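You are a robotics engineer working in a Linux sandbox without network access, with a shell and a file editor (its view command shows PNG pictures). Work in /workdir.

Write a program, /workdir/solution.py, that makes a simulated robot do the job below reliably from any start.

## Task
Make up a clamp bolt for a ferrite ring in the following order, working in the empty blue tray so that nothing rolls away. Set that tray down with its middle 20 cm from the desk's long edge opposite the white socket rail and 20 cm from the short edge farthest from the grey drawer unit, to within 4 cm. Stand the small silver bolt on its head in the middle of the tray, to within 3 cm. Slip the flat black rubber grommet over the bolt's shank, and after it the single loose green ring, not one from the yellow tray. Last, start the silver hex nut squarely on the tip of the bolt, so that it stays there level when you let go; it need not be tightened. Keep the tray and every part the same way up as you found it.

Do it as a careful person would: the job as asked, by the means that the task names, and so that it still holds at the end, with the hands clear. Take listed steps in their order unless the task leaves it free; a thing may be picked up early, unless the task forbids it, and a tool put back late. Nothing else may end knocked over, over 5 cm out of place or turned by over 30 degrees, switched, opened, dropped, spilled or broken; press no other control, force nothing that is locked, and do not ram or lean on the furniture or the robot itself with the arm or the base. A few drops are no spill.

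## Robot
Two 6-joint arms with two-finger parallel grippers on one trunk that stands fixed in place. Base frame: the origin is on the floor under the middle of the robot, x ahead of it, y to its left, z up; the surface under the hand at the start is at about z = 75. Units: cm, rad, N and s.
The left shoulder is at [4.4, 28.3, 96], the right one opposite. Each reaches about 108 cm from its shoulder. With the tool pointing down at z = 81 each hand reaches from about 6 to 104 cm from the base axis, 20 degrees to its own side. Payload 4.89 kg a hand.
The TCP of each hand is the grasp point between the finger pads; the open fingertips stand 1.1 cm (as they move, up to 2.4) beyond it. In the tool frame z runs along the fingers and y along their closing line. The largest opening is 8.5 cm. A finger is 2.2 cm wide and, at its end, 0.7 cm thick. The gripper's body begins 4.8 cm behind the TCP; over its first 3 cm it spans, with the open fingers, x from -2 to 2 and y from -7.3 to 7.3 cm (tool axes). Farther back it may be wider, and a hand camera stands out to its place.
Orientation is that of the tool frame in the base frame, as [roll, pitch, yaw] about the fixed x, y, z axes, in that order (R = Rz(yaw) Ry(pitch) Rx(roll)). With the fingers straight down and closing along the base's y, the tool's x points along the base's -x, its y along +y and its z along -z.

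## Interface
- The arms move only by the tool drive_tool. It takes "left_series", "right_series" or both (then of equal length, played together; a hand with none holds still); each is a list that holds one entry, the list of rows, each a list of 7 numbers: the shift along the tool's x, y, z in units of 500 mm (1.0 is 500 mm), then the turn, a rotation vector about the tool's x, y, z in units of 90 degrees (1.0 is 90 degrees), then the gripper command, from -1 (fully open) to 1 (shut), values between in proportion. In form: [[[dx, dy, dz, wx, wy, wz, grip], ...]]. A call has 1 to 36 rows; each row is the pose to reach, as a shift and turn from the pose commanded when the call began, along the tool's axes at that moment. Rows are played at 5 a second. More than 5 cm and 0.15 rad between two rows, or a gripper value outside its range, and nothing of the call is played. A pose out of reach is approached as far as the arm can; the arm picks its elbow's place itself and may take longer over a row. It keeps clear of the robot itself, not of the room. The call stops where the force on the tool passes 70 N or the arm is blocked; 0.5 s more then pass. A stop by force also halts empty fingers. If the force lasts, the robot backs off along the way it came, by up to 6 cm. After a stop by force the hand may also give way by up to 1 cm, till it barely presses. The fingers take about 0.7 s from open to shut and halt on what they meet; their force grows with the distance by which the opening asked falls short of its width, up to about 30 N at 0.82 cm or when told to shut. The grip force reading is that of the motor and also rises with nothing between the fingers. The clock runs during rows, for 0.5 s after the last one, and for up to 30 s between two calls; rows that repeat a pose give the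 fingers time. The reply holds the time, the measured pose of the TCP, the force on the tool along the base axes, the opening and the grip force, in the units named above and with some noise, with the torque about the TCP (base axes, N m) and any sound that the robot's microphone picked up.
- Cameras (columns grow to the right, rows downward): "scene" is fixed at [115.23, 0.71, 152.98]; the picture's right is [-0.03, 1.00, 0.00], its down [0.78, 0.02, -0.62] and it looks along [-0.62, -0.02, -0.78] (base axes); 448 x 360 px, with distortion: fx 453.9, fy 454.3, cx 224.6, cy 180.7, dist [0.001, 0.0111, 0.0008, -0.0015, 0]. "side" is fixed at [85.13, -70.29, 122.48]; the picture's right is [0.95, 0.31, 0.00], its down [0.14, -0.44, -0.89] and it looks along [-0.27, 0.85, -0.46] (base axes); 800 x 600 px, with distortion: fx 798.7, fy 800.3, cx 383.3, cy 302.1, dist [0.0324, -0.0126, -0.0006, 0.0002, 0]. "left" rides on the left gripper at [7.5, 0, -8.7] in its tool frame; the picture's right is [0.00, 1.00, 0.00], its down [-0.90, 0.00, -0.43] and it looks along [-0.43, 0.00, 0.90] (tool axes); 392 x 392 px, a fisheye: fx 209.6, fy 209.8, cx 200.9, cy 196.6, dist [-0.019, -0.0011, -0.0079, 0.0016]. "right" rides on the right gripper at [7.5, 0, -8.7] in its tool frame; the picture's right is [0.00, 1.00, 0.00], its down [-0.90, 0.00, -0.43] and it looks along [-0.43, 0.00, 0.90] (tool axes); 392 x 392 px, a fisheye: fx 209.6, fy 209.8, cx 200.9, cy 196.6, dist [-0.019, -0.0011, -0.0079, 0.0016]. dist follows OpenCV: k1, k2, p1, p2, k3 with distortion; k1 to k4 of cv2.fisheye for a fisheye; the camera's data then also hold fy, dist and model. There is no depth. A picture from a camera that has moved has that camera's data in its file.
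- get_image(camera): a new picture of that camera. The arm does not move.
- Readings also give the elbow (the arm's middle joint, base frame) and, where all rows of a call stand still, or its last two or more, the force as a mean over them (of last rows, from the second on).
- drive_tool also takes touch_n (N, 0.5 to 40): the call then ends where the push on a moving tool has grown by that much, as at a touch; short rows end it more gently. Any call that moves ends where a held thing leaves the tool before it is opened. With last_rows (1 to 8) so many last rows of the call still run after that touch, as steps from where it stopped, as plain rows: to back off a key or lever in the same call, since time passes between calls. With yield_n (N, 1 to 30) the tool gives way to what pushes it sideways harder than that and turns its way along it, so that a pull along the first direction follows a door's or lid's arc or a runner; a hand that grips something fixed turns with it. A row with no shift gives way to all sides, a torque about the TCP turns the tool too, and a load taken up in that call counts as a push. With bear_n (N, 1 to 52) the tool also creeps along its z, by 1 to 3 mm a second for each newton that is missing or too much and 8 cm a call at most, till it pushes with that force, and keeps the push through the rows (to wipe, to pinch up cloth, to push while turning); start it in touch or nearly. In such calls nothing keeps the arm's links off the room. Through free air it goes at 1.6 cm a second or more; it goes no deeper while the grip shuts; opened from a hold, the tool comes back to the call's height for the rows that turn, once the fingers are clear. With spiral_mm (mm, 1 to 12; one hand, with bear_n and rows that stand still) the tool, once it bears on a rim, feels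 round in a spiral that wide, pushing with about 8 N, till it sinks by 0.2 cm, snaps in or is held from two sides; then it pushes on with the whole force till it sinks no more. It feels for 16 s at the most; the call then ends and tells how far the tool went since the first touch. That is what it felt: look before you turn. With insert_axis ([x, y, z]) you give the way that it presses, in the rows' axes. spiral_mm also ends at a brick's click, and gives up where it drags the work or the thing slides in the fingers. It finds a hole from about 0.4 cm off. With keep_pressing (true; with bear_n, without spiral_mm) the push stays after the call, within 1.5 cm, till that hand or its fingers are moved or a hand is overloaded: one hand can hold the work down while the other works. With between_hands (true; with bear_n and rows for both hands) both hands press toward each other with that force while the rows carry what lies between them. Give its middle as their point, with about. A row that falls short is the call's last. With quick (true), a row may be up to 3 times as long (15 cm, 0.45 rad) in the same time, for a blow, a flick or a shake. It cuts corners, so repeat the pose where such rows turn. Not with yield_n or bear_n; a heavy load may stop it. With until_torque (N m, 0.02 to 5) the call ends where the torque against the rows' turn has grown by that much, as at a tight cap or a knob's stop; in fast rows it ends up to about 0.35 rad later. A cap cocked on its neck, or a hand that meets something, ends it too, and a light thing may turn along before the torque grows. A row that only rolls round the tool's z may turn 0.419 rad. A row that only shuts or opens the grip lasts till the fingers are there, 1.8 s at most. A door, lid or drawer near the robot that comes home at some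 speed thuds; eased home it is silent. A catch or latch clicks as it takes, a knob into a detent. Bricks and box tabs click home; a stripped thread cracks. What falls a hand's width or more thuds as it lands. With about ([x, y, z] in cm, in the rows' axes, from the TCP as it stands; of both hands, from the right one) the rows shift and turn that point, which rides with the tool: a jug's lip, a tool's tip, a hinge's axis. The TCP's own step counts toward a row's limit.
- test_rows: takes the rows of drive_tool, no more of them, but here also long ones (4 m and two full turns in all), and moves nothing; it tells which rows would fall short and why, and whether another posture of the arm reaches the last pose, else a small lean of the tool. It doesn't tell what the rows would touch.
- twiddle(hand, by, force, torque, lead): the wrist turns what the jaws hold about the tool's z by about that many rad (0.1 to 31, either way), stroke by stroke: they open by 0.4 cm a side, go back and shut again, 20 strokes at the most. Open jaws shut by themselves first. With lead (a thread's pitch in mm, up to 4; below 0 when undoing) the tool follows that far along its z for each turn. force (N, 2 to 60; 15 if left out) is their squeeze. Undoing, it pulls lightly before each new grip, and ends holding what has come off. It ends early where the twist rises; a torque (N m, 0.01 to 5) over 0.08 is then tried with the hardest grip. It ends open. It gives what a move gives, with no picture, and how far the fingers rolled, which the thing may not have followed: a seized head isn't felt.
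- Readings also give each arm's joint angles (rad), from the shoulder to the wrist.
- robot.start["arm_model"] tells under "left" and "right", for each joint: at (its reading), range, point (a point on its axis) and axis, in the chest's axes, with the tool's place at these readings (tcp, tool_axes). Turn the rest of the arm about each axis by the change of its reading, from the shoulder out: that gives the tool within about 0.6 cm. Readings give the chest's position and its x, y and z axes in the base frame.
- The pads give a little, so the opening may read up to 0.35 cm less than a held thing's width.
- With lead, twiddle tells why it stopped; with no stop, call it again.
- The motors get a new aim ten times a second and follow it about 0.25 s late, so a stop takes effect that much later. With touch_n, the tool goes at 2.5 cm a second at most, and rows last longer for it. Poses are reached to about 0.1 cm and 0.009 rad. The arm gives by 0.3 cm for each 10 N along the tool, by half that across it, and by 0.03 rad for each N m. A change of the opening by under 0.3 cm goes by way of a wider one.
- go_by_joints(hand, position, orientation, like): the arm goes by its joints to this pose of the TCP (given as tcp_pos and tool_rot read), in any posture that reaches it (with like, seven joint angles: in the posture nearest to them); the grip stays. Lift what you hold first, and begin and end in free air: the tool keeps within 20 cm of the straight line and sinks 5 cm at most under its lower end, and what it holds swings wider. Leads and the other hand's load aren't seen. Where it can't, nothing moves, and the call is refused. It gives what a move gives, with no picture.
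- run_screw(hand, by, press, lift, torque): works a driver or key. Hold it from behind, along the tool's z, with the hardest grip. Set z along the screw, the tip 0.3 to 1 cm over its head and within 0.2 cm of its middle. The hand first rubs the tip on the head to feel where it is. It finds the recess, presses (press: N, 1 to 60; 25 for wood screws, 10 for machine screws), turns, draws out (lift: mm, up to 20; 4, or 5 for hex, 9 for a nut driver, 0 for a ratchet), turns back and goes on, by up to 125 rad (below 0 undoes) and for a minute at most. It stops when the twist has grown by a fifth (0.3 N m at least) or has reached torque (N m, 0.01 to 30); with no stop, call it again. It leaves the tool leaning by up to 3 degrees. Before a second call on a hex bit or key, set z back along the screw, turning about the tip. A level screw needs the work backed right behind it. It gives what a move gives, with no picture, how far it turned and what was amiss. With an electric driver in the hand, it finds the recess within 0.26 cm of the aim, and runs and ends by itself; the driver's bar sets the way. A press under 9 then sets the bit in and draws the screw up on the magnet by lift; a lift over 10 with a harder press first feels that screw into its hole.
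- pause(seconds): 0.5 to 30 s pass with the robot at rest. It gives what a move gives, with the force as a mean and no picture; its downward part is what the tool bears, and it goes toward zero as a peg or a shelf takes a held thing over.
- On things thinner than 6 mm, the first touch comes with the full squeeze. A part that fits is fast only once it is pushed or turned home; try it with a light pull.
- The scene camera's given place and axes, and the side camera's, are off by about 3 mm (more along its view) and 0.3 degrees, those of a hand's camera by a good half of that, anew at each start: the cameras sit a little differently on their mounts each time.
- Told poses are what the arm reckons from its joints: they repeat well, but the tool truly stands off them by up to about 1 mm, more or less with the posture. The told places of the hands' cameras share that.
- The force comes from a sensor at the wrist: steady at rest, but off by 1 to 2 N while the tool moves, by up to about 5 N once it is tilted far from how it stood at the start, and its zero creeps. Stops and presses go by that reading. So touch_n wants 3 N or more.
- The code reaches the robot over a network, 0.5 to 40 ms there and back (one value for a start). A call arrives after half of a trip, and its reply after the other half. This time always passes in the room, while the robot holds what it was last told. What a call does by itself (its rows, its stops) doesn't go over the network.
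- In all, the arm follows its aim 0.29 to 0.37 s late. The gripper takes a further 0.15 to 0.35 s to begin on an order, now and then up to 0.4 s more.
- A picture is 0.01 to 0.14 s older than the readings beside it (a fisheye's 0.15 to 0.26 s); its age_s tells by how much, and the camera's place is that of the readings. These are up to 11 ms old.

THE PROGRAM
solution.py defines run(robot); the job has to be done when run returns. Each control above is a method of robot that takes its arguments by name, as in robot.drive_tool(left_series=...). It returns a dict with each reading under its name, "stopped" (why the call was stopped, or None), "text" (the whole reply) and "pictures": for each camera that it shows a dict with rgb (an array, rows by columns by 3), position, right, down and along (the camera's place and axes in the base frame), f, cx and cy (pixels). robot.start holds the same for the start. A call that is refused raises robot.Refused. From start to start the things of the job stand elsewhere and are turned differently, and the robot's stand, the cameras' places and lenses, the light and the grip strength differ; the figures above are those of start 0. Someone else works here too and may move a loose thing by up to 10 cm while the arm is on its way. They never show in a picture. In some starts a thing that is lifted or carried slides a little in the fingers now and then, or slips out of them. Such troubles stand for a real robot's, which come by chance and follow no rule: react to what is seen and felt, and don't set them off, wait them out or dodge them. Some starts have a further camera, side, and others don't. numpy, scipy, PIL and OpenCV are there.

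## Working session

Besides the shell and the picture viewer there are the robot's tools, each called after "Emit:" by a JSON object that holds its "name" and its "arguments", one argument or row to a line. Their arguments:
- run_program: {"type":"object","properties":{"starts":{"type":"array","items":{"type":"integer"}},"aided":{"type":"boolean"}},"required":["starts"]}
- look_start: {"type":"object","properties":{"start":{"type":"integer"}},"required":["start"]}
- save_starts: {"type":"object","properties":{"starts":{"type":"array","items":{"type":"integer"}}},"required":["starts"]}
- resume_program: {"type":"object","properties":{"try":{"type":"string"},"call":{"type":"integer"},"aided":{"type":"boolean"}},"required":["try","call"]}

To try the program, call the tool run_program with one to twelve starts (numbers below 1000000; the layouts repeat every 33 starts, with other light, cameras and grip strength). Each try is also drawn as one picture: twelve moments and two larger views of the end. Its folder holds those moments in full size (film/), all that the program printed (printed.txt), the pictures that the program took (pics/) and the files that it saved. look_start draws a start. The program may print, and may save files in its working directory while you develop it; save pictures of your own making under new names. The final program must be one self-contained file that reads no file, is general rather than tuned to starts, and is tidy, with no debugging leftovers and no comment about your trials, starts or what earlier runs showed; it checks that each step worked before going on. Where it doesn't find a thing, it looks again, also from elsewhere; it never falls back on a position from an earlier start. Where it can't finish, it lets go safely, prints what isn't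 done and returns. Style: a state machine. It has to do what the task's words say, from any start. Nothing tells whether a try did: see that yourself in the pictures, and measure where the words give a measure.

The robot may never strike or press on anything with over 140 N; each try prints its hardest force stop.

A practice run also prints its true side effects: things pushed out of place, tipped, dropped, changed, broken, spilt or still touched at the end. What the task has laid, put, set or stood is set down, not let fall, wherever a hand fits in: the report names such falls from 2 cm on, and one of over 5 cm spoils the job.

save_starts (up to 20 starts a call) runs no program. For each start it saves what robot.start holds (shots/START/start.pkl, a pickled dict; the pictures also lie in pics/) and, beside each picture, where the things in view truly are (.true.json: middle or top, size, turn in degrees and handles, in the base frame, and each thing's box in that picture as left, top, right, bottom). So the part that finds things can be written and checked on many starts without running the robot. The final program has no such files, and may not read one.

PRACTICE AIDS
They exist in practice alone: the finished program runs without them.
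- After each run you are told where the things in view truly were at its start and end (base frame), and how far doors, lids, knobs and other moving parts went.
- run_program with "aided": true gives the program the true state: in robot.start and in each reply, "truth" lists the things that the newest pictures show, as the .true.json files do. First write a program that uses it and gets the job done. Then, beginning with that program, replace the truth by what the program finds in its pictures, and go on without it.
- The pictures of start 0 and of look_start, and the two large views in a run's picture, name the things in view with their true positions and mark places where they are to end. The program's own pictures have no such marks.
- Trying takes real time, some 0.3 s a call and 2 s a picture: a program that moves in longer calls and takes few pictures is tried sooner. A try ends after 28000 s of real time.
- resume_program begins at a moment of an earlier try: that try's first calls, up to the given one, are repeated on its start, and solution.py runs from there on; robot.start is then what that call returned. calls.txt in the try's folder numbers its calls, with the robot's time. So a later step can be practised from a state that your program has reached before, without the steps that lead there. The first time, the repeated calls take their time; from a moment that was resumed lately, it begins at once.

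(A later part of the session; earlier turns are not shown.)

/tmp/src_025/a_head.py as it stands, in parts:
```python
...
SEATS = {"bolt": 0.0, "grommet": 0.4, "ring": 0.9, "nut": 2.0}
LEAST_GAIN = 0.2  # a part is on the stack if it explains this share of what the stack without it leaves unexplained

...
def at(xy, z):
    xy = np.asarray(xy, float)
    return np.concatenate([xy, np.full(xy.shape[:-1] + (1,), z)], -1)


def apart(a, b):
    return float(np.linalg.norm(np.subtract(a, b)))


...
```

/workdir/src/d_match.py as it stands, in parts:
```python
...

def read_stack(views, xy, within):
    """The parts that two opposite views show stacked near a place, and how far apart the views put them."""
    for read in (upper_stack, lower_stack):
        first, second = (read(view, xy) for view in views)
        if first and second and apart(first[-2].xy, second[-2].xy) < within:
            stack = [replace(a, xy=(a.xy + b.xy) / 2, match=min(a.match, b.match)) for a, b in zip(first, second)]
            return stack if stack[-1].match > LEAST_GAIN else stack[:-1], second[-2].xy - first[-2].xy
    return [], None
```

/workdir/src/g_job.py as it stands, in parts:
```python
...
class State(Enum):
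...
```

```bash
cd /workdir; sed -n 250,580p src/g_job.py
```

```text
                z = self.level(seed)
                rivals = ["spacer", *list(SEATS)[len(self.stack):]] if z == DESK_Z else []
                part = identify(self.uncluttered(view, z), seed, z, {*kinds, *rivals})
                if part and part.kind in kinds:
                    distances = np.linalg.norm(obstacles - part.xy, axis=1)
                    size = np.linalg.norm(part.corners[:, :2] - part.xy, axis=1).max()
                    obstacles = obstacles[(distances > size + 1.2) & (distances < 9) & (z == DESK_Z)]
                    return part, np.vstack([obstacles, self.fixtures()])
                tried.append(xy)
                self.misses.append(self.arm.pose)
            if shift is not None:
                self.scan(shift)
        raise Setback(f"the {kinds[0]} is nowhere to be seen")

    def locate_tray(self):
        for shift in (9.0, None):
            for _, xy in sorted(self.tray_leads, key=lambda lead: -lead[0])[:3]:
                for _ in range(2):
                    view = self.look_at(xy, 25, [0.1])
                    tray, patches = find_tray(view), blue_patches(view)
                    if tray:
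                        self.tray_leads = [(np.inf, tray.xy)]
                        return tray, view
                    xy = patches[0][1].xy if patches else xy
            if shift is not None:
                self.scan(shift)
        raise Setback("the tray is nowhere to be seen")

    def measure(self, part):
        """Where a loose part, or the bolt of the stack, stands now, by a new picture from where the hand is."""
        view = self.arm.look()
        if self.stack and part is self.stack[0]:
            parts = self.stack
        else:
            view, parts = self.uncluttered(view, part.z), [part]
        found = refine(view, search(view, parts, 0.7))[0]
        if found.match < (0.4 if colour_suits(view, found) else 0.7):
            raise Setback(f"the {part.kind} is no longer where it was")
        return found

    def opposite_views(self, xy, headings):
        """Two pictures of a place from opposite sides, so that the camera's error cancels."""
        place, arm = at(xy, DESK_Z + 5.2), self.fitter
        heading = self.easiest((0, arm, [Pose(place, h), Pose(place, h + np.pi)], h) for h in headings)
        self.use(arm)
        arm.travel(Pose(place, heading))
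        first = arm.look()
        arm.move(Pose(place, heading + np.pi))
        return first, arm.look()

    def find_stack(self, view):
        """The stack as it stands now. It is looked for where it was, and then at each spot in the tray."""
        arm, ahead = self.fitter, np.cos(2 * HEADINGS) > 0.7
        others = [s.xy for s in find_spots(view, self.in_tray)[0] if apart(s.xy, self.axis) > 1.0]
        places = [self.axis, *sorted(others, key=lambda xy: apart(xy, self.axis))[:3]]
        for headings, xy in product((HEADINGS[ahead], HEADINGS[ahead] + np.pi / 2), places):
            stack, parallax = read_stack(self.opposite_views(xy, headings), xy, 0.6 if arm.bias.any() else 1.3)
            if stack:
                arm.bias = arm.bias + (0.5 if arm.bias.any() else 1.0) * at(parallax / 2, 0) @ arm.axes
                return stack
        return []

    # Handling

    def any_grip(self, part, obstacles):
        """The easiest grip on a part, with upright fingers if they reach that far."""
        stances = [(tilt, 0.0) for tilt in TILTS] + [(0.0, along) for along in (-0.35, 0.35, -0.7, 0.7)]
        grips = (Grip(arm, heading, width, tilt, along)
                 for (tilt, along), (heading, width), arm in product(stances, ways_to_grip(part), self.arms))
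        return self.easiest(
            (0.7 * (g.tilt != 0) + abs(g.tilt) + max(g.tilt, 0) + 1.5 * g.along**2 + 0.3 * g.width
             + g.hindrance(part.xy, obstacles), g.arm, g.poses(part), g) for g in grips)

    def centring_grip(self, part, obstacles):
        """Upright grips of the fitter from different sides, which leave a part right between the fingers.
        None where they are out of reach or have no room."""
        grips = (Grip(self.fitter, heading, width, turns=tuple(way * np.radians(GRIP_TURNS[part.kind])))
                 for (heading, width), way in product(ways_to_grip(part), (1, -1)))
        return self.easiest(((g.hindrance(part.xy, obstacles), g.arm, g.poses(part), g) for g in grips
                             if g.room(part.xy, obstacles) > 0.2 and g.arm.can_roll(g.poses(part))), needed=False)

    def raising_grip(self, bolt):
        """The slanting grip on the shank of a bolt that lies in the tray, or None if there is no room for it."""
        grips = (Grip(arm, bolt.yaw, GRIPS["bolt"][0], RAISING_TILTS[0], 0.3) for arm in self.arms)
        return self.easiest(((0, g.arm, g.poses(bolt), g) for g in grips
                             if bolt.z == TRAY_FLOOR and g.room(bolt.xy, self.fixtures()) > 0.8), needed=False)

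    def pick(self, part, grip, height=None):
        """Grip a part where it stands, with the fingertips this high above its foot. Returns its place."""
        arm, height = grip.arm, height or GRIPS[part.kind][1]
        self.use(arm)
        arm.travel(grip.pose(part.xy, part.z + HOVER, grip.opening), grip.opening + 2.5)
        xy = self.measure(part).xy
        pose = grip.pose(xy, part.z, grip.opening)
        arm.asked = grip.opening
        arm.move(pose.shifted(z=2.6))
        ground = arm.lower(pose.pos[2])
        if ground is None or ground > 0.3:
            raise Setback(f"the fingers did not get down beside the {part.kind}")
        for turn in grip.turns:
            if arm.load:
                arm.release(grip.opening - grip.width)
            pose = grip.pose(xy, part.z + ground + height, grip.width, turn)
            arm.move(pose.shifted(z=0.3))
            arm.move(pose)
            if not arm.close(grip.width):
                raise Setback(f"the fingers closed on {arm.opening:.2f} cm, not on the {part.kind}")
            offset = arm.in_hand(at(xy, part.z + ground)) * [1, 0, 1]
            xy = (arm.tcp + arm.axes @ offset)[:2]
        self.spots = [s for s in self.spots if apart(s.xy, part.xy) > 2.0]
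        self.hold = Hold(part.kind, offset, part.yaw - arm.pose.heading)
        return xy

    def carry(self, xy, heading, tilt):
        """Lift the load just clear of the tray's rim and take it slowly to above a place."""
        arm, hold = self.arm, self.hold
        pose = Pose.putting(hold.offset, at(xy, DESK_Z + GRIPS[hold.kind][2]), heading, tilt)
        arm.move(arm.pose.shifted(z=max(pose.pos[2] - arm.pose.pos[2], 0.3)), 0.8)
        arm.move(pose, 1.2)

    def lower_load(self, z):
        """Lower the load onto a level. Returns how far above that it came to bear."""
        arm = self.arm
        touch = arm.lower(z - (arm.axes @ self.hold.offset)[2])
        if touch is None:
            raise Setback(f"nothing bears the {self.hold.kind}")
        return touch

    def leave(self):
        self.arm.release()
        self.hold = None
        self.arm.move(self.arm.pose.shifted(z=HOVER), 1.0)

    def put_in_tray(self, places, headings=HEADINGS, tilt=None):
        """Set the load down on the tray's floor, at whichever place leaves most room."""
        arm, hold, obstacles = self.arm, self.hold, self.fixtures()
        tilt = arm.pose.tilt if tilt is None else tilt

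        def options():
            for xy, heading in product(self.tray.place(places), headings):
                pose = Pose.putting(hold.offset, at(xy, TRAY_FLOOR), heading, tilt)
                room = Grip(arm, heading, arm.opening, tilt, -hold.offset[0] * np.cos(tilt)).room(xy, obstacles)
                cost = 2 * max(1.2 - room, 0) ** 2 - np.linalg.norm(obstacles - xy, axis=1).min()
                yield cost, arm, [pose, pose.shifted(z=HOVER)], (xy, heading)

        xy, heading = self.easiest(options())
        self.carry(xy, heading, tilt)
        self.lower_load(TRAY_FLOOR)
        self.leave()
        if hold.kind == "bolt":
            self.stack, self.axis = [Part("bolt", xy, TRAY_FLOOR)], xy
        else:
            self.spots.append(Spot(xy, COLOURS[hold.kind], 3.0))

    def centre_bolt(self):
        """Let the fingers centre the bolt, which tells its place more exactly than the camera can."""
        bolt = self.stack[0]
        grip = self.centring_grip(bolt, tray_walls(self.tray))
        if not grip:
            raise Setback("there is no room around the bolt")
        self.axis = self.pick(bolt, grip, 0.2 + SEATS[list(SEATS)[len(self.stack)]])
        self.stack = [replace(part, xy=self.axis) for part in self.stack]
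        self.leave()

    # States

    def find_desk(self):
        for xy in ((50, -8), (45, 5), (45, -22), (62, -5), (35, -8)):
            self.corner = find_corner(self.look_at(xy, 29, [0.15], [0.0]))
            if self.corner:
                return State.SURVEY
        raise Setback("the desk's corner is nowhere to be seen")

    def survey(self):
        self.scan()
        return State.SET_TRAY

    def set_tray(self):
        goal, (width, height, _) = self.corner.place(TRAY_GOAL), GRIPS["tray"]
        goal_view = self.look_at(goal, 24, [0.1])
        tray, view = self.locate_tray()
        obstacles = np.vstack([find_spots(without_tray(v, tray), self.on_desk)[1] for v in (goal_view, view)])
        obstacles = obstacles[np.any(np.abs(tray.local(obstacles)) > TRAY_HALF + 1.5, -1)]

        def grips():
            for tilt, side, along, flip, arm in product(TILTS, range(4), (0, -3, 3), (0, np.pi), self.arms):
                outward, wall = unit(side * np.pi / 2), side * np.pi / 2 + np.pi / 2
                xy = tray.place(outward * (TRAY_HALF - TRAY_SKIN / 2) + along * unit(wall))
                grip = Grip(arm, tray.yaw + wall + flip, width, tilt)
                pose = grip.pose(xy, DESK_Z + height, width)
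                cost = abs(tilt) + 0.15 * apart(xy, tray.xy) + 2 * max(1.2 - grip.room(xy, obstacles), 0) ** 2
                yield cost, arm, [pose, pose.shifted(z=6)], (arm, pose)

        arm, pose = self.easiest(grips())
        offset = (at(tray.xy, DESK_Z) - pose.pos) @ pose.axes

        def places():
            near = obstacles[np.linalg.norm(obstacles - goal, axis=1) < 15]
            for shift, turn in product([(0, 0)] + [r * unit(a) for r in (1.1, 2.2) for a in HEADINGS[::3]], HEADINGS):
                place = Frame(goal + shift, tray.yaw + turn)
                room = np.linalg.norm(np.maximum(np.abs(place.local(near)) - TRAY_HALF, 0), axis=1).min(initial=9)
                there = Pose.putting(offset, at(place.xy, DESK_Z), pose.heading + turn, pose.tilt)
                if room > 0.3:
                    cost = 0.2 * np.hypot(*shift) + 0.2 * max(3.5 - room, 0) ** 2
                    yield cost, arm, [there, there.shifted(z=6)], (place.xy, there.heading)

        xy, heading = self.easiest(places())
        self.use(arm)
        arm.travel(pose.shifted(z=2.5), 2.2)
        if not tray_is_there(arm.look(), tray):
            raise Setback("the tray is no longer where it was")
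        if arm.lower(pose.pos[2], 0.0) is not None:
            raise Setback("the fingers did not get down astride the tray's wall")
        if not arm.close(width):
            raise Setback("the fingers missed the tray's wall")
        self.hold = Hold("tray", offset)
        self.tray_leads = [(np.inf, xy), (200, (tray.xy + xy) / 2), (199, tray.xy)]
        self.carry(xy, heading, pose.tilt)
        self.lower_load(DESK_Z)
        self.leave()
        return State.INSPECT

    def stand_bolt(self):
        """Stand the bolt in the middle of the tray. A fallen one is laid there first, and then raised."""
        bolt, obstacles = self.locate("bolt", *["fallen bolt"][:self.tries[State.STAND_BOLT] - 1])
        raising = bolt.kind == "fallen bolt" and self.raising_grip(bolt)
        xy = self.pick(bolt, raising or self.any_grip(bolt, obstacles))
        if bolt.kind == "bolt":
            self.put_in_tray(MIDDLE)
        elif raising:
            self.hold = Hold("bolt", self.arm.in_hand(at(xy - unit(bolt.yaw), bolt.z + 0.5)))
            self.put_in_tray(MIDDLE, tilt=RAISING_TILTS[1])
        else:
            laid = replace(bolt, xy=self.tray.xy, z=TRAY_FLOOR)
            self.put_in_tray(MIDDLE, [h for h in HEADINGS if all(
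                self.raising_grip(replace(laid, yaw=h + self.hold.turn + error)) for error in (-0.2, 0.2))])
        return State.INSPECT

    def mount(self, kind):
        """Put a part onto the bolt. One that can't be centred where it lies is brought to a clear place first."""
        part, obstacles = self.locate(kind)
        grip = self.centring_grip(part, obstacles)
        if not grip or apart(part.xy, self.axis) < 3.4:
            self.pick(part, self.any_grip(part, obstacles))
            self.put_in_tray(ASIDE)
            return State.INSPECT
        if kind != "nut":
            self.centre_bolt()
        self.pick(part, grip)
        arm, offset, over_tip = self.arm, self.hold.offset, at(self.axis, TRAY_FLOOR + SEATS["nut"] + 0.35)
        pose = self.easiest((0, arm, [p], p) for p in (Pose.putting(offset, over_tip, heading) for heading in HEADINGS))
        self.carry(self.axis, pose.heading, 0.0)
        arm.settle(pose, offset)
        if not -0.25 < self.lower_load(TRAY_FLOOR + SEATS[kind]) < 0.8 * SHAPES[kind][0].top:
            raise Setback(f"the {kind} did not come down onto its seat")
        self.leave()
        return State.INSPECT

    def take_off_nut(self):
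        """Lift off a nut that doesn't sit squarely, for another try."""
        nut, arm = self.stack.pop(), self.fitter
        self.spots.append(Spot(nut.xy, COLOURS["nut"], 3.0))
        grips = (Grip(arm, heading, 1.08) for heading, _ in ways_to_grip(nut))
        grip = self.easiest((abs((nut.xy - self.axis) @ unit(g.heading + np.pi / 2)), arm, g.poses(nut), g) for g in grips)
        pose = grip.pose(nut.xy, nut.z + 0.08, grip.width)
        arm.travel(pose.shifted(z=1.0), grip.opening)
        if arm.lower(pose.pos[2], 0.0) is not None or not arm.close(grip.width):
            self.stack.append(nut)
            raise Setback("the fingers missed the nut")
        self.hold = Hold("nut", arm.in_hand(at(nut.xy, nut.z)) * [1, 0, 1])
        self.put_in_tray(ASIDE)
        return State.INSPECT

    def inspect(self):
        """See how far the job has come."""
        self.tray = None
        tray, view = self.locate_tray()
        if apart(self.corner.local(tray.xy), TRAY_GOAL) > 3.0:
            return State.SET_TRAY
        self.tray = tray
        self.fitter = self.fitter or min(self.arms, key=lambda arm: apart(arm.base[:2], tray.xy))
        if not self.stack:
            return State.STAND_BOLT
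        before, self.stack = self.stack, self.find_stack(view)
        count = len(self.stack)
        if count == 4:  # the nut hides the bolt
            shift = self.stack[2].xy - before[:3][-1].xy
            self.axis = self.axis + shift * (np.linalg.norm(shift) > 0.25)
            return State.DONE if apart(self.stack[3].xy, self.axis) < 0.19 else State.TAKE_OFF_NUT
        if count:  # the camera overrules the fingers only where the two clearly differ
            shift = self.stack[0].xy - self.axis
            self.axis = self.axis + shift * np.interp(np.linalg.norm(shift), [0.12, 0.2], [0.2, 1.0])
        if count == 1 and apart(self.axis, tray.xy) > 1.2:
            self.stack = []
            self.spots.append(Spot(self.axis, None, 3.0))
        return BUILD[len(self.stack)]

    def let_go(self):
        """Set down whatever is held, clear of the stack, and take the hand away."""
        arm, hold = self.arm, self.hold
        self.misses.append(arm.pose)
        if hold and not arm.load:
            self.spots.append(Spot(arm.tcp[:2], COLOURS.get(hold.kind, ""), 3.0))
        elif hold and self.stack and hold.kind in list(SEATS)[1:]:
            self.put_in_tray(ASIDE)
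            return State.INSPECT
        elif hold:
            arm.lower(DESK_Z + 2.0)
        self.leave()
        return State.INSPECT if self.corner else State.FIND_DESK

    def finish(self, state):
        try:
            if self.arm.load:
                self.arm.lower(DESK_Z + 2.0)
                self.leave()
            self.arm.park()
        except Setback as setback:
            print(f"The hand could not be taken away: {setback}")
        if state is not State.DONE:
            print("Not done:", ", ".join(["tray", *SEATS][min(len(self.stack), 3) + 1 if self.tray else 0:]))


def run(robot):
    Job(robot).run()
```

```bash
cd /workdir; cat dev/rec.py; echo ------; cat dev/quick.py; echo -----; diff dev/quick.py dev/x20.py; echo ----; cat dev/stacktest2.py dev/stacktest3.py; cat dev/fits.py; cat mont.py
```

```text
# ---------------- dev recorder ----------------
import pickle as _pk, sys as _sys, time as _time, traceback as _tb
_LOG = []; _T = {}; _ST = {"t": 0.0, "calls": 0}
_NM = {'M6 bolt': 'bolt', 'rubber grommet': 'grommet', 'green ferrite ring': 'ring', 'M6 nut': 'nut', 'brass spacer': 'spacer', 'blue board tray': 'tray'}
def _upd(rep):
    for t in rep.get('truth') or []:
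        if t['name'] in _NM and 'centre' in t: _T[_NM[t['name']]] = t
def _tr():
    return ' '.join(f"{k[0]}({t['centre'][0]},{t['centre'][1]},{t['centre'][2]}{'' if not t.get('tilt') else ',T%d' % t['tilt']})" for k, t in sorted(_T.items()) if k != 'spacer')
class _Robot:
    def __init__(s, r): s.r = r; s.start = r.start; s.Refused = r.Refused; _upd(r.start)
    def get_image(s, **k):
        _ST['calls'] += 1; rep = s.r.get_image(**k); _upd(rep); _ST['pic'] = rep['pictures'][k['camera']]; return rep
    def drive_tool(s, **k):
        _ST['calls'] += 1; rep = s.r.drive_tool(**k); _upd(rep); _ST['t'] = rep['time']; _ST['rep'] = rep
        j = _ST.get('job')
        if j and j.hold and j.hold.kind in _T and any(_NM.get(t['name']) == j.hold.kind for t in rep.get('truth') or []):
            n = j.arm.name; R = Rotation.from_euler('xyz', rep[n + '_tool_rot']).as_matrix(); t = _T[j.hold.kind]
            o = (np.array(t['centre']) - rep[n + '_tcp_pos']) @ R
            if _ST.get('hold') is not j.hold: _ST['hold'] = j.hold; _ST['o'] = o
            if np.linalg.norm(o - _ST['o']) > (0.24 if j.hold.kind != 'tray' else .6): _say('SLIDE', j.hold.kind, (o - _ST['o']).round(2), 'tilt', t['tilt'], 'w', rep[n + '_width']); _print('SLIDE', _OUT[-1]); _ST['o'] = o
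        if rep['stopped'] and 'changed by as much' not in rep['stopped']: _say('STOP', rep['stopped'], rep['text'][-300:].replace('\n', ' '))
        return rep
    def __getattr__(s, n): return getattr(s.r, n)
def _say(*a): _OUT.append(f"[{_ST['calls']} {_ST['t']:.0f}s] " + ' '.join(str(x) for x in a))
_OUT = []
_look = Arm.look
def _look2(self):
    v = _look(self); f = _sys._getframe(1); names = []
    while f and len(names) < 3:
        if not f.f_code.co_name.startswith(('_', '<', 'run')): names.append(f.f_code.co_name)
        f = f.f_back
    _LOG.append(dict(tag='/'.join(names[::-1]), cam=self.name, pic=_ST['pic'], T=dict(_T), call=_ST['calls'], fits=[], arm=dict(pos=self.tcp, axes=self.axes, width=self.opening, bias=self.bias.copy())))
    return v
Arm.look = _look2
_refine = refine
def refine(view, parts, *a, **k):
    out = _refine(view, parts, *a, **k)
    _LOG[-1]['fits'].append([dict(vars(p)) for p in out])
    _say(f"  #{len(_LOG)-1} {_LOG[-1]['tag']}", ' '.join(f"{p.kind}({p.xy[0]:.2f},{p.xy[1]:.2f})" for p in out), f"m{out[0].match:.2f}")
    return out
def _wrap(cls, name, fmt):
    f = getattr(cls, name)
    def g(self, *a, **k):
        r = f(self, *a, **k); _say(name, fmt(self, a, r)); return r
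    g.__code__ = g.__code__.replace(co_name='_' + name); setattr(cls, name, g)
_wrap(Arm, 'lower', lambda s, a, r: f"{s.name} {None if r is None else round(r, 2)} at {s.tcp.round(2)} F{_ST['rep'][s.name + '_contact_force']} h{s.pose.heading:.2f} t{s.pose.tilt:.2f}")
_wrap(Arm, 'close', lambda s, a, r: f"{r} w{s.opening} gf{_ST['rep'][s.name + '_gripper_force']}")
for _n in ('find_desk', 'survey', 'set_tray', 'stand_bolt', 'mount', 'take_off_nut', 'inspect', 'let_go'):
    _wrap(Job, _n, lambda s, a, r: f"{a} -> {r.name} {_tr()}")
_rs = read_stack
def read_stack(views, xy, w):
    r = _rs(views, xy, w); j = _ST['job']
    _LOG[-1]['fits'].append([dict(vars(p)) for p in r[0]]); _LOG[-1]['pair'] = True
    _say('read_stack', ' '.join(f'{p.kind[0]}{(p.xy - j.axis).round(2)}m{p.match:.2f}' for p in r[0]), 'par', None if r[1] is None else r[1].round(2), 'axis', j.axis.round(2), 'bias', j.fitter.bias.round(2))
    return r
_wrap(Job, 'pick', lambda s, a, r: f"{a[0].kind} {a[1].arm.name} h{a[1].heading:.2f} t{a[1].tilt:.2f} al{a[1].along} turns{len(a[1].turns)} -> {r.round(2)} {_tr()}")
_wrap(Job, 'scan', lambda s, a, r: f"{a}")
_wrap(Job, 'locate', lambda s, a, r: f"{a} {r[0].kind} {r[0].xy.round(2)} m{r[0].match:.2f}")
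_fn = find_nut
def find_nut(*a):
    r = _fn(*a); _say('  nut gain', round(r.match, 2), (r.xy - _ST['job'].axis).round(2)); return r
_ji = Job.__init__
def _jinit(self, r): _ji(self, r); _ST['job'] = self
Job.__init__ = _jinit
_print = print
def print(*a):
    _say('PRINT', *a)
    if not str(a[0]).startswith('held'): _print(f"[{_ST['calls']}]", *a)
_run = run
def run(robot):
    t = _time.process_time()
    try: _run(_Robot(robot))
    except Exception: _print(_tb.format_exc()[-1500:])
    finally:
        _pk.dump(_LOG, open('log.pkl', 'wb')); open('trace.txt', 'w').write('\n'.join(_OUT) + '\n')
        _print(_tr(), 'calls', _ST['calls'], 'pics', len(_LOG), 'cpu', round(_time.process_time() - t))
------
def _quick_desk(self):
    import pickle
    d=[t for t in self.arms[0].robot.start['truth'] if t['name']=='desk top']
    c=np.array(d[0]['top'][:2]) if d else np.array([120.2,21.2]); yaw=np.radians(-45)
    self.corner=Frame(c-turned(DESK_SIZE/2,yaw),yaw)
    self.spots=[Spot(np.array(_T[k]['centre'][:2]),COLOURS[k],3.) for k in COLOURS if k in _T]
    self.tray_leads=[(160,np.array(_T['tray']['centre'][:2]))]
    return State.SET_TRAY
Job.find_desk=_quick_desk
-----
9a10,33
> Job.TRIES=30
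> _OFF=[.08,.12,.16,.22,.35,.6,0.]; _rng=np.random.default_rng(int(_time.time()))
> _m=Job.mount; _i=Job.inspect; _st=Arm.settle
> def _settle(self,goal,offset):
>     j=_ST['job']
>     if j.hold.kind=='nut' and _OFF:
>         d=_OFF.pop(0); _ST['d']=d*unit(_rng.uniform(0,6.3)); goal=goal.shifted(_ST['d'])
>     _st(self,goal,offset)
> Arm.settle=_settle
> def _inspect(self):
>     r=_i(self)
>     if 'd' in _ST:
>         n=_T['nut']
>         _print('off',_ST.pop('d').round(2),r.name,len(self.stack),(self.stack[-1].xy-self.axis).round(2),round(self.stack[-1].match,2),'true',(np.array(n['centre'])-_T['bolt']['centre']).round(1),n['tilt'])
>     if r is State.DONE and _OFF: return State.TAKE_OFF_NUT
>     if r is State.DONE:
>         arm=self.arm; nut=self.stack[3]; g=Grip(arm,self.easiest((0,arm,Grip(arm,h,1.).poses(nut),h) for h,_ in ways_to_grip(nut)),1.0)
>         pose=g.pose(self.axis,nut.z+.15,1.0); arm.travel(pose.shifted(z=1.),2.2); arm.lower(pose.pos[2],0.); arm.close(1.0)
>         _print('before',_T['nut'],_T['bolt'])
>         rb=arm.robot
>         rep=rb.twiddle(hand=arm.name,by=6.28,force=10,lead=1.0,torque=0.05); _print(rep['text'][-500:]); arm.read(rep); arm.load=None; arm.asked=arm.opening
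>         self.leave(); arm.look(); _print('after',_T['nut'],_T['bolt'])
>     return r
> Job.inspect=_inspect
----
import sys,time; sys.path.insert(0,'/workdir/dev')
from fits import *
D=pickle.load(open('dev/stack.pkl','rb'))
rng=np.random.default_rng(0); k=0; out=[]
P=[(e,f) for e,f in zip(D,D[1:]) if e['n']>2 and f['run']==e['run'] and f['i']==e['i']+1 and e['arm']['axes'][:,0]@f['arm']['axes'][:,0]<-.9]
for e,f in P[int(sys.argv[1])::2]:
    T=e['T']; b=np.array(T['bolt']['centre'][:2]); t=time.time(); xy=b+rng.normal(0,.1,2)
    st=[[dict(vars(p)) for p in S.upper_stack(view(x),xy)] for x in (e,f)]
    out.append((e['run'],e['i'],e['n'],T,st,time.time()-t))
pickle.dump(out,open(f'/tmp/s{sys.argv[1]}.pkl','wb'))
import pickle,numpy as np
R=sorted(sum((pickle.load(open(f'/tmp/s{i}.pkl','rb')) for i in (0,1)),[]),key=lambda r:r[:2])
tip={}; G=[]; E=[]
for run,i,n,T,st,t in R:
    if not all(st): print('NONE',run,i); continue
    m=lambda k:(st[0][k]['xy']+st[1][k]['xy'])/2; d=lambda k:st[1][k]['xy']-st[0][k]['xy']; g=[round(s[3]['match'],2) for s in st]
    b=np.array(T['bolt']['centre'][:2])
    if n==3: tip[run]=m(0); G.append(sorted(g)); E.append([*(m(0)-b),*d(0),*(m(2)-T['ring']['centre'][:2]),*d(2)])
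    else: print(run,i,'T%d'%T['nut']['tilt'],g,'nut-tip %.2f'%np.hypot(*(m(3)-tip.get(run,b))),'err',(m(3)-T['nut']['centre'][:2]).round(2),'par',d(3).round(2),'ringerr',(m(2)-T['ring']['centre'][:2]).round(2),d(2).round(2),'%.1fs'%t)
print('no nut',sorted(G,key=sum)[-6:]); print('tip err, par, ring err, par: rms',np.sqrt((np.array(E)**2).mean(0)).round(3),'max',np.abs(E).max(0).round(2))
import sys,pickle,numpy as np,cv2
sys.path.insert(0,'/workdir'); sys.path.insert(0,'/workdir/dev')
from mont import mont
from PIL import Image
import data
S=data.src()
def view(e): a=e['arm']; return S.View(e['pic'],a['pos'],a['axes'],a['width'],a.get('bias',np.zeros(3)))
def crop(e,parts=None,half=35,sc=5,draw=True,centre=None):
    v=view(e); parts=parts if parts is not None else [S.Part(**p) for f in e['fits'][:1] for p in f]
    c=v.project(S.at(parts[0].xy,parts[0].z+.6)).astype(int) if parts else np.array([200,200])
    if centre is not None: c=np.array(centre)
    im=np.array(Image.fromarray(v.rgb).crop((c[0]-half,c[1]-half,c[0]+half,c[1]+half)).resize((2*half*sc,)*2,Image.BICUBIC))
    for p in parts if draw else []:
        for q in S.SHAPES[p.kind]:
            sides,r,hole,foot,top=q.sides,q.radius,q.hole,q.foot,q.top
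            if sides==4:
                uv=(v.project(q.corners(p.yaw)+S.at(p.xy,p.z))-(c-half)+.5)*sc-.5
                cv2.polylines(im,[cv2.convexHull(np.int32(uv*16))],True,(255,0,0),1,cv2.LINE_AA,4); continue
            for rr,z,n in ((r,top,sides),(r,foot,sides),(hole,top,0)):
                if not rr: continue
                a=p.yaw+np.arange(n or 40)*2*np.pi/(n or 40); R=rr/np.cos(np.pi/n) if n else rr
                uv=(v.project(S.at(p.xy+R*np.stack([np.cos(a),np.sin(a)],1),p.z+z))-(c-half)+.5)*sc-.5
                cv2.polylines(im,[np.int32(uv*16)],True,(255,0,0) if z==top else (255,255,0),1,cv2.LINE_AA,4)
    return Image.fromarray(im)
def show(items,cols=6,half=35,sc=4,draw=True,both=False,best=False):
    ims=[];lab=[]
    for run,idx in items:
        L=pickle.load(open(f'/workdir/runs/{run}/log.pkl','rb'))
        for i in idx:
            e=L[i]; f=(max(e['fits'],key=lambda g:g[0]['match']) if best else e['fits'][-1]) if e['fits'] else []
            for d in ((False,True) if both else (draw,)):
                ims.append(crop(e,[S.Part(**p) for p in f],half,sc,d)); lab.append(f"{run[4:]} #{i} {e['tag'][-14:]}")
    mont(ims,cols,'/tmp/v.png',labels=lab)
import sys,numpy as np,pickle
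from PIL import Image,ImageDraw
def mont(ims,cols,out,sz=None,labels=None):
    if sz: ims=[i.resize(sz) for i in ims]
    w=max(i.width for i in ims);h=max(i.height for i in ims)
    rows=(len(ims)+cols-1)//cols
    M=Image.new('RGB',(w*cols,h*rows))
    for k,i in enumerate(ims):
        i=i.copy()
        if labels: ImageDraw.Draw(i).text((3,3),str(labels[k]),fill=(255,0,0))
        M.paste(i,((k%cols)*w,(k//cols)*h))
    M.save(out)
if __name__=='__main__':
    for a,b in ((0,12),(12,24),(24,33)):
        ims=[Image.fromarray(pickle.load(open(f'shots/{s}/start.pkl','rb'))['pictures']['scene']['rgb']) for s in range(a,b)]
        mont(ims,4,f'/tmp/scene{a}.png',labels=list(range(a,b)))
```

```bash
cd /workdir; python - <<'E'
import re
p='src/d_match.py'; s=open(p).read()
old=s[s.index('def read_stack('):]
new='''def read_stack(views, xy, within):
    """The parts that two opposite views show stacked near a place, and how far apart the views put them."""
    for read, verdict in ((upper_stack, np.mean), (lower_stack, min)):
        first, second = (read(view, xy) for view in views)
        if first and second and apart(first[-2].xy, second[-2].xy) < within:
            stack = [replace(a, xy=(a.xy + b.xy) / 2, match=min(a.match, b.match)) for a, b in zip(first, second)]
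            whole = verdict([first[-1].match, second[-1].match]) > LEAST_GAIN
            return stack if whole else stack[:-1], second[-2].xy - first[-2].xy
    return [], None


'''
s=s.replace(old,new); open(p,'w').write(s)
p='src/a_head.py'; s=open(p).read()
s=s.replace("LEAST_GAIN = 0.2 ","LEAST_GAIN = 0.18 "); open(p,'w').write(s)
p='src/g_job.py'; s=open(p).read()
s=s.replace('''xy, 0.6 if arm.bias.any() else 1.3)
            if stack:
                arm.bias = arm.bias + (0.5 if arm.bias.any() else 1.0) * at(parallax / 2, 0) @ arm.axes
                return stack
''','''xy, 0.8 if arm.bias.any() else 1.3)
            if 0 < len(stack) < 3:
                arm.bias = arm.bias + (0.5 if arm.bias.any() else 1.0) * at(parallax / 2, 0) @ arm.axes
            if stack:
                return stack
''')
s=s.replace('''        if count == 4:  # the nut hides the bolt
            shift = self.stack[2].xy - before[:3][-1].xy
            self.axis = self.axis + shift * (np.linalg.norm(shift) > 0.25)
            return State.DONE if apart(self.stack[3].xy, self.axis) < 0.19 else State.TAKE_OFF_NUT
''','''        if count == 4:  # the nut hides the bolt, which is where it was last seen unless the ring has moved too
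            nut, shift = self.stack[3], self.stack[2].xy - before[:3][-1].xy
            self.axis = before[0].xy + shift * (np.linalg.norm(shift) > 0.25)
            self.stack[0] = replace(before[0], xy=self.axis)
            return State.DONE if nut.match > 0.5 and apart(nut.xy, self.axis) < 0.2 else State.TAKE_OFF_NUT
''')
open(p,'w').write(s)
E
tail -c 300 src/d_match.py; ./build.sh dev
```

```text
hin:
            stack = [replace(a, xy=(a.xy + b.xy) / 2, match=min(a.match, b.match)) for a, b in zip(first, second)]
            whole = verdict([first[-1].match, second[-1].match]) > LEAST_GAIN
            return stack if whole else stack[:-1], second[-2].xy - first[-2].xy
    return [], None


1430 solution.py
```

Emit:
{"name": "run_program", "arguments": {
  "starts": [1,2,8,9],
  "aided": true
}}

```text
start 1: the program ran to its end; ended at 836 s after 335 calls; force stops 0; side effects: none; picture: runs/026_start1/film.png
truly, at the start (base frame, cm): blue board tray middle [64.5, 6.8, 76.1], turned -112.0 degrees; M6 bolt middle [75.9, -14.3, 76.0], turned -100.0 degrees; blue board tray top [64.5, 6.8, 75.2], turned -112.0 degrees; rubber grommet middle [82.6, 0.1, 75.2], turned -77.0 degrees; green ferrite ring middle [84.7, -12.6, 75.5], turned 86.0 degrees; M6 nut middle [52.2, -19.4, 75.2], turned 152.0 degrees; gate transformer board middle [83.8, -44.4, 76.4], turned 40.0 degrees; transformer wire middle [85.6, -39.5, 75.3]; driver board middle [90.8, -35.0, 76.0], turned 47.0 degrees; red pulse box middle [89.5, -49.2, 76.1], turned 45.0 degrees; overcurrent sense lead middle [89.9, -52.6, 75.5]; feedback sense lead middle [89.8, -53.0, 75.5]; power bridge board middle [95.4, -40.6, 77.8], turned 45.0 degrees
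truly, at the end (base frame, cm): blue board tray middle [63.2, -6.5, 76.1], turned 28.0 degrees; desk top top [120.2, 21.2, 75.0], turned -135.0 degrees; M6 bolt middle [63.1, -6.4, 76.2], turned -86.0 degrees; blue board tray top [63.2, -6.5, 75.2], turned 28.0 degrees; rubber grommet middle [63.1, -6.4, 75.9], turned 131.0 degrees; green ferrite ring middle [63.2, -6.4, 76.6], turned 57.0 degrees; M6 nut middle [63.1, -6.4, 77.5], turned 160.0 degrees
truly, parts that move: bench supply voltage knob turns from 0 (shut) to 270 (open) degrees: 0 at the start, 0 to 0 on the way, 0 at the end; bench supply current limit knob turns from 0 (shut) to 270 (open) degrees: 135 at the start, 135 to 135 on the way, 135 at the end; bench supply power button slides from 0 (shut) to 2 (open) mm: -0 at the start, -0 to -0 on the way, -0 at the end; kit tester function knob turns from 0 (shut) to 270 (open) degrees: 0 at the start, 0 to 0 on the way, 0 at the end; pulse rate knob turns from 0 (shut) to 270 (open) degrees: 0 at the start, 0 to 0 on the way, 0 at the end; yellow-ringed fibre plug's bayonet sleeve turns from 90 (shut) to 0 (open) degrees: 0 at the start, 0 to 0 on the way, 0 at the end
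[110] ADD_GROMMET: the grommet did not come down onto its seat
b(63.1,-6.4,76.2) g(63.1,-6.4,75.9) n(63.1,-6.4,77.5) r(63.2,-6.4,76.6) t(63.2,-6.5,76.1) calls 335 pics 69 cpu 41

start 2: the program ran to its end; ended at 651 s after 253 calls; force stops 0; side effects: none; picture: runs/026_start2/film.png
truly, at the start (base frame, cm): blue board tray middle [86.8, 20.9, 76.1], turned 128.0 degrees; desk top top [123.7, 17.7, 75.0], turned -135.0 degrees; M6 bolt middle [61.1, -18.9, 76.0], turned 39.0 degrees; blue board tray top [86.8, 20.9, 75.2], turned 128.0 degrees; rubber grommet middle [86.0, -9.9, 75.2], turned 64.0 degrees; green ferrite ring middle [62.7, -31.6, 75.5], turned 21.0 degrees; M6 nut middle [85.7, -32.8, 75.2], turned -95.0 degrees; green plug middle [87.1, -38.9, 75.3], turned -98.0 degrees; gate transformer board middle [87.4, -47.9, 76.4], turned 40.0 degrees
truly, at the end (base frame, cm): blue board tray middle [67.8, -11.3, 76.1], turned 147.0 degrees; desk top top [123.7, 17.7, 75.0], turned -135.0 degrees; M6 bolt middle [67.7, -11.2, 76.2], turned 31.0 degrees; blue board tray top [67.8, -11.3, 75.2], turned 147.0 degrees; rubber grommet middle [67.7, -11.2, 75.9], turned 39.0 degrees; green ferrite ring middle [67.6, -11.2, 76.6], turned 100.0 degrees; M6 nut middle [67.6, -11.2, 77.5], turned 10.0 degrees
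truly, parts that move: bench supply voltage knob turns from 0 (shut) to 270 (open) degrees: 0 at the start, 0 to 0 on the way, 0 at the end; bench supply current limit knob turns from 0 (shut) to 270 (open) degrees: 135 at the start, 135 to 135 on the way, 135 at the end; kit tester function knob turns from 0 (shut) to 270 (open) degrees: 0 at the start, 0 to 0 on the way, 0 at the end; bench supply power button slides from 0 (shut) to 2 (open) mm: -0 at the start, -0 to -0 on the way, -0 at the end; pulse width knob turns from 0 (shut) to 270 (open) degrees: 0 at the start, 0 to 0 on the way, 0 at the end; pulse rate knob turns from 0 (shut) to 270 (open) degrees: 0 at the start, 0 to 0 on the way, 0 at the end
b(67.7,-11.2,76.2) g(67.7,-11.2,75.9) n(67.6,-11.2,77.5) r(67.6,-11.2,76.6) t(67.8,-11.3,76.1) calls 253 pics 58 cpu 37

start 8: the program ran to its end; ended at 806 s after 314 calls; force stops 0; side effects: none; picture: runs/026_start8/film.png
truly, at the start (base frame, cm): blue board tray middle [71.4, 14.3, 76.1], turned -158.0 degrees; desk top top [116.7, 17.7, 75.0], turned -135.0 degrees; M6 bolt middle [98.4, 14.2, 76.0], turned -89.0 degrees; blue board tray top [71.4, 14.3, 75.2], turned -158.0 degrees; rubber grommet middle [94.0, 4.7, 75.2], turned -32.0 degrees; green ferrite ring middle [66.8, -21.6, 75.5], turned 4.0 degrees; M6 nut middle [88.4, -8.2, 75.2], turned -145.0 degrees; green plug middle [80.0, -38.9, 75.3], turned -98.0 degrees; transformer wire middle [82.1, -43.1, 75.3]; transformer wire middle [82.3, -43.0, 75.3]; driver dust cap middle [84.7, -40.8, 75.8], turned -43.0 degrees; gate transformer board middle [80.3, -47.9, 76.4], turned 40.0 degrees; driver board middle [87.3, -38.5, 76.0], turned 47.0 degrees;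 brass spacer middle [89.5, -3.8, 75.5], turned -135.0 degrees; supply lead plug middle [94.4, -0.4, 75.3], turned -135.0 degrees; blue plug middle [79.7, -52.4, 76.0], turned -131.0 degrees
truly, at the end (base frame, cm): blue board tray middle [60.3, -10.7, 76.1], turned -177.0 degrees; M6 bolt middle [59.7, -10.7, 76.2], turned -96.0 degrees; blue board tray top [60.3, -10.7, 75.2], turned -177.0 degrees; rubber grommet middle [59.7, -10.7, 75.9], turned -55.0 degrees; green ferrite ring middle [59.7, -10.7, 76.6], turned 14.0 degrees; M6 nut middle [59.7, -10.7, 77.5], turned -110.0 degrees; gate transformer board middle [80.3, -47.9, 76.4], turned 40.0 degrees; green plug middle [80.0, -38.9, 75.3], turned -98.0 degrees; transformer wire middle [82.1, -43.1, 75.3]; transformer wire middle [82.3, -43.0, 75.3]
truly, parts that move: bench supply voltage knob turns from 0 (shut) to 270 (open) degrees: 0 at the start, 0 to 0 on the way, 0 at the end; bench supply current limit knob turns from 0 (shut) to 270 (open) degrees: 135 at the start, 135 to 135 on the way, 135 at the end; bench supply power button slides from 0 (shut) to 2 (open) mm: -0 at the start, -0 to -0 on the way, -0 at the end; kit tester function knob turns from 0 (shut) to 270 (open) degrees: 0 at the start, 0 to 0 on the way, 0 at the end; pulse rate knob turns from 0 (shut) to 270 (open) degrees: 0 at the start, 0 to 0 on the way, 0 at the end; yellow-ringed fibre plug's bayonet sleeve turns from 90 (shut) to 0 (open) degrees: 0 at the start, 0 to 0 on the way, 0 at the end
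b(59.7,-10.7,76.2) g(59.7,-10.7,75.9) n(59.7,-10.7,77.5) r(59.7,-10.7,76.6) t(60.3,-10.7,76.1) calls 314 pics 74 cpu 46

start 9: the program ran to its end; ended at 686 s after 271 calls; force stops 0; side effects: none; picture: runs/026_start9/film.png
truly, at the start (base frame, cm): blue board tray middle [65.1, 2.9, 76.1], turned -176.0 degrees; desk top top [113.1, 21.2, 75.0], turned -135.0 degrees; M6 bolt middle [72.9, -17.2, 76.0], turned -139.0 degrees; blue board tray top [65.1, 2.9, 75.2], turned -176.0 degrees; rubber grommet middle [92.8, -12.2, 75.2], turned -36.0 degrees; green ferrite ring middle [92.2, -18.1, 75.5], turned -119.0 degrees; M6 nut middle [61.4, -24.0, 75.2], turned 86.0 degrees; gate transformer board middle [76.8, -44.4, 76.4], turned 40.0 degrees; green plug middle [76.5, -35.4, 75.3], turned -98.0 degrees; transformer wire middle [78.5, -39.5, 75.3]; transformer wire middle [78.8, -39.5, 75.3]; red pulse box middle [82.5, -49.2, 76.1], turned 45.0 degrees; driver board middle [83.8, -35.0, 76.0], turned 47.0 degrees; overcurrent sense lead middle [82.8, -52.6, 75.5]; feedback sense lead middle [82.7, -53.0, 75.5]; power bridge board middle [88.3, -40.6, 77.8], turned 45.0 degrees
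truly, at the end (base frame, cm): blue board tray middle [56.5, -9.6, 76.1], turned -176.0 degrees; desk top top [113.1, 21.2, 75.0], turned -135.0 degrees; M6 bolt middle [56.6, -9.9, 76.2], turned -134.0 degrees; blue board tray top [56.5, -9.6, 75.2], turned -176.0 degrees; rubber grommet middle [56.6, -9.8, 75.9], turned 36.0 degrees; green ferrite ring middle [56.6, -9.9, 76.6], turned -59.0 degrees; M6 nut middle [56.6, -9.9, 77.5], turned -160.0 degrees; gate transformer board middle [76.8, -44.4, 76.4], turned 40.0 degrees; green plug middle [76.5, -35.4, 75.3], turned -98.0 degrees; transformer wire middle [78.5, -39.5, 75.3]; transformer wire middle [78.8, -39.5, 75.3]; red pulse box middle [82.5, -49.2, 76.1], turned 45.0 degrees; feedback sense lead middle [82.7, -53.0, 75.5]; overcurrent sense lead middle [82.8, -52.6, 75.5]
truly, parts that move: bench supply voltage knob turns from 0 (shut) to 270 (open) degrees: 0 at the start, 0 to 0 on the way, 0 at the end; bench supply current limit knob turns from 0 (shut) to 270 (open) degrees: 135 at the start, 135 to 135 on the way, 135 at the end; bench supply power button slides from 0 (shut) to 2 (open) mm: -0 at the start, -0 to -0 on the way, -0 at the end; kit tester function knob turns from 0 (shut) to 270 (open) degrees: 0 at the start, 0 to 0 on the way, 0 at the end; yellow-ringed fibre plug's bayonet sleeve turns from 90 (shut) to 0 (open) degrees: 0 at the start, 0 to 0 on the way, 0 at the end
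b(56.6,-9.9,76.2) g(56.6,-9.8,75.9) n(56.6,-9.9,77.5) r(56.6,-9.9,76.6) t(56.5,-9.6,76.1) calls 271 pics 54 cpu 34
```

```bash
cd /workdir; rm -rf /tmp/src_026; cp -r src /tmp/src_026; ls runs | tail -5; ls runs/026_start9; head -30 runs/026_start9/trace.txt | cut -c1-230; grep -h -A1 "nut gain" runs/026_start*/trace.txt | grep read_stack | cut -c1-220
```

```text
025_start9
026_start1
026_start2
026_start8
026_start9
calls.txt
film
film.png
log.pkl
pics
printed.txt
solution.py
trace.txt
[3 6s] find_desk () -> SURVEY b(72.9,-17.2,76.0) g(92.8,-12.2,75.2) n(61.4,-24.0,75.2) r(92.2,-18.1,75.5) t(65.1,2.9,76.1)
[33 62s] scan ()
[33 62s] survey () -> SET_TRAY b(72.9,-17.2,76.0) g(92.8,-12.2,75.2) n(61.4,-24.0,75.2) r(92.2,-18.1,75.5) t(65.1,2.9,76.1)
[41 84s] lower right None at [65.36 -2.22 78.24] F[-0.1, 0.3, 0.0] h0.08 t0.00
[42 91s] close True w0.2 gf22.5
[45 105s] lower right 0.0 at [ 56.79 -14.98  78.24] F[0.3, 0.0, 0.4] h0.08 t0.00
[47 109s] set_tray () -> INSPECT b(72.9,-17.2,76.0) g(92.8,-12.2,75.2) n(61.4,-24.0,75.2) r(92.2,-18.1,75.5) t(56.5,-9.6,76.1)
[50 112s] inspect () -> STAND_BOLT b(72.9,-17.2,76.0) g(92.8,-12.2,75.2) n(61.4,-24.0,75.2) r(92.2,-18.1,75.5) t(56.5,-9.6,76.1)
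[52 115s]   #19 locate/look_closely/look_at nut(72.86,-17.33) m0.68
[52 115s]   #19 locate/look_closely/look_at bolt(72.89,-17.34) m0.92
[52 115s] locate ('bolt',) bolt [ 72.89 -17.34] m0.89
[55 119s]   #20 stand_bolt/pick/measure bolt(72.92,-17.35) m0.92
[57 128s] lower right -0.06 at [ 72.95 -17.36  77.36] F[-0.3, 0.3, 0.7] h0.18 t-0.00
[60 137s] close True w0.56 gf27.1
[60 137s] pick bolt right h0.17 t0.00 al0.0 turns1 -> [ 72.93 -17.36] b(72.9,-17.4,76.0) g(92.8,-12.2,75.2) n(61.4,-24.0,75.2) r(92.2,-18.1,75.5) t(56.5,-9.6,76.1)
[63 151s] lower right -0.01 at [56.43 -9.79 78.25] F[-0.4, 0.2, 0.6] h0.35 t0.00
[65 156s] stand_bolt () -> INSPECT b(56.4,-9.8,76.2) g(92.8,-12.2,75.2) n(61.4,-24.0,75.2) r(92.2,-18.1,75.5) t(56.5,-9.6,76.1)
[73 170s]   #23 inspect/find_stack/opposite_views bolt(56.38,-9.97) m0.93
[73 170s]   #23 inspect/find_stack/opposite_views bolt(56.39,-9.98) grommet(56.38,-10.00) m0.84
[73 170s]   #23 inspect/find_stack/opposite_views bolt(56.47,-9.52) m0.91
[73 170s]   #23 inspect/find_stack/opposite_views bolt(56.44,-9.51) grommet(56.58,-9.62) m0.93
[73 170s] read_stack b[0.03 0.05]m0.91 par [0.08 0.45] axis [56.39 -9.79] bias [0. 0. 0.]
[73 170s] inspect () -> ADD_GROMMET b(56.4,-9.8,76.2) g(92.8,-12.2,75.2) n(61.4,-24.0,75.2) r(92.2,-18.1,75.5) t(56.5,-9.6,76.1)
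[76 178s]   #24 locate/look_closely/look_at spacer(78.24,-7.92) m0.97
[78 183s]   #25 locate/look_closely/look_at grommet(92.80,-12.09) m0.95
[78 183s]   #25 locate/look_closely/look_at nut(92.86,-11.91) m0.90
[78 183s] locate ('grommet',) grommet [ 92.8  -12.09] m0.90
[81 187s]   #26 mount/pick/measure grommet(92.77,-12.13) m0.94
[83 196s] lower right 0.01 at [ 92.85 -12.08  77.49] F[-0.1, 0.5, 1.0] h-1.92 t-0.20
[86 205s] close True w1.51 gf16.5
[251 638s] read_stack b[-0.01  0.06]m0.00 g[-0.01  0.06]m0.00 r[0.11 0.01]m0.76 par [ 0.17 -0.03] axis [63.1 -6.4] bias [-0.04  0.03 -0.  ]
[333 826s] read_stack b[-0.03  0.14]m0.00 g[-0.03  0.14]m0.00 r[ 0.13 -0.01]m0.67 n[0.09 0.06]m0.72 par [-0.19  0.05] axis [63.1  -6.39] bias [-0.04  0.03 -0.  ]
[207 531s] read_stack b[ 0.03 -0.02]m0.00 g[ 0.03 -0.02]m0.00 r[-0.01 -0.1 ]m0.81 par [ 0.08 -0.07] axis [ 67.63 -11.21] bias [-0.1  -0.04  0.  ]
[251 638s] read_stack b[-0.04  0.04]m0.00 g[-0.04  0.04]m0.00 r[ 0.01 -0.08]m0.72 n[ 0.02 -0.07]m0.81 par [ 0.08 -0.09] axis [ 67.64 -11.21] bias [-0.1  -0.04  0.  ]
[266 687s] read_stack b[0.05 0.05]m0.00 g[0.05 0.05]m0.00 r[0.12 0.  ]m0.85 par [ 0.2  -0.12] axis [ 59.65 -10.7 ] bias [ 0.09 -0.08 -0.  ]
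[312 794s] read_stack b[-0.01 -0.03]m0.00 g[-0.01 -0.03]m0.00 r[ 0.12 -0.01]m0.78 n[0.06 0.02]m0.91 par [ 0.2  -0.14] axis [ 59.66 -10.69] bias [ 0.09 -0.08 -0.  ]
[229 577s] read_stack b[ 0.05 -0.  ]m0.00 g[ 0.05 -0.  ]m0.00 r[ 0.08 -0.04]m0.72 par [ 0.2  -0.07] axis [56.54 -9.84] bias [-0.08 -0.18 -0.  ]
[269 674s] read_stack b[-0.03  0.03]m0.00 g[-0.03  0.03]m0.00 r[ 0.08 -0.04]m0.65 n[0.05 0.  ]m0.74 par [ 0.25 -0.12] axis [56.55 -9.84] bias [-0.08 -0.18 -0.  ]
```

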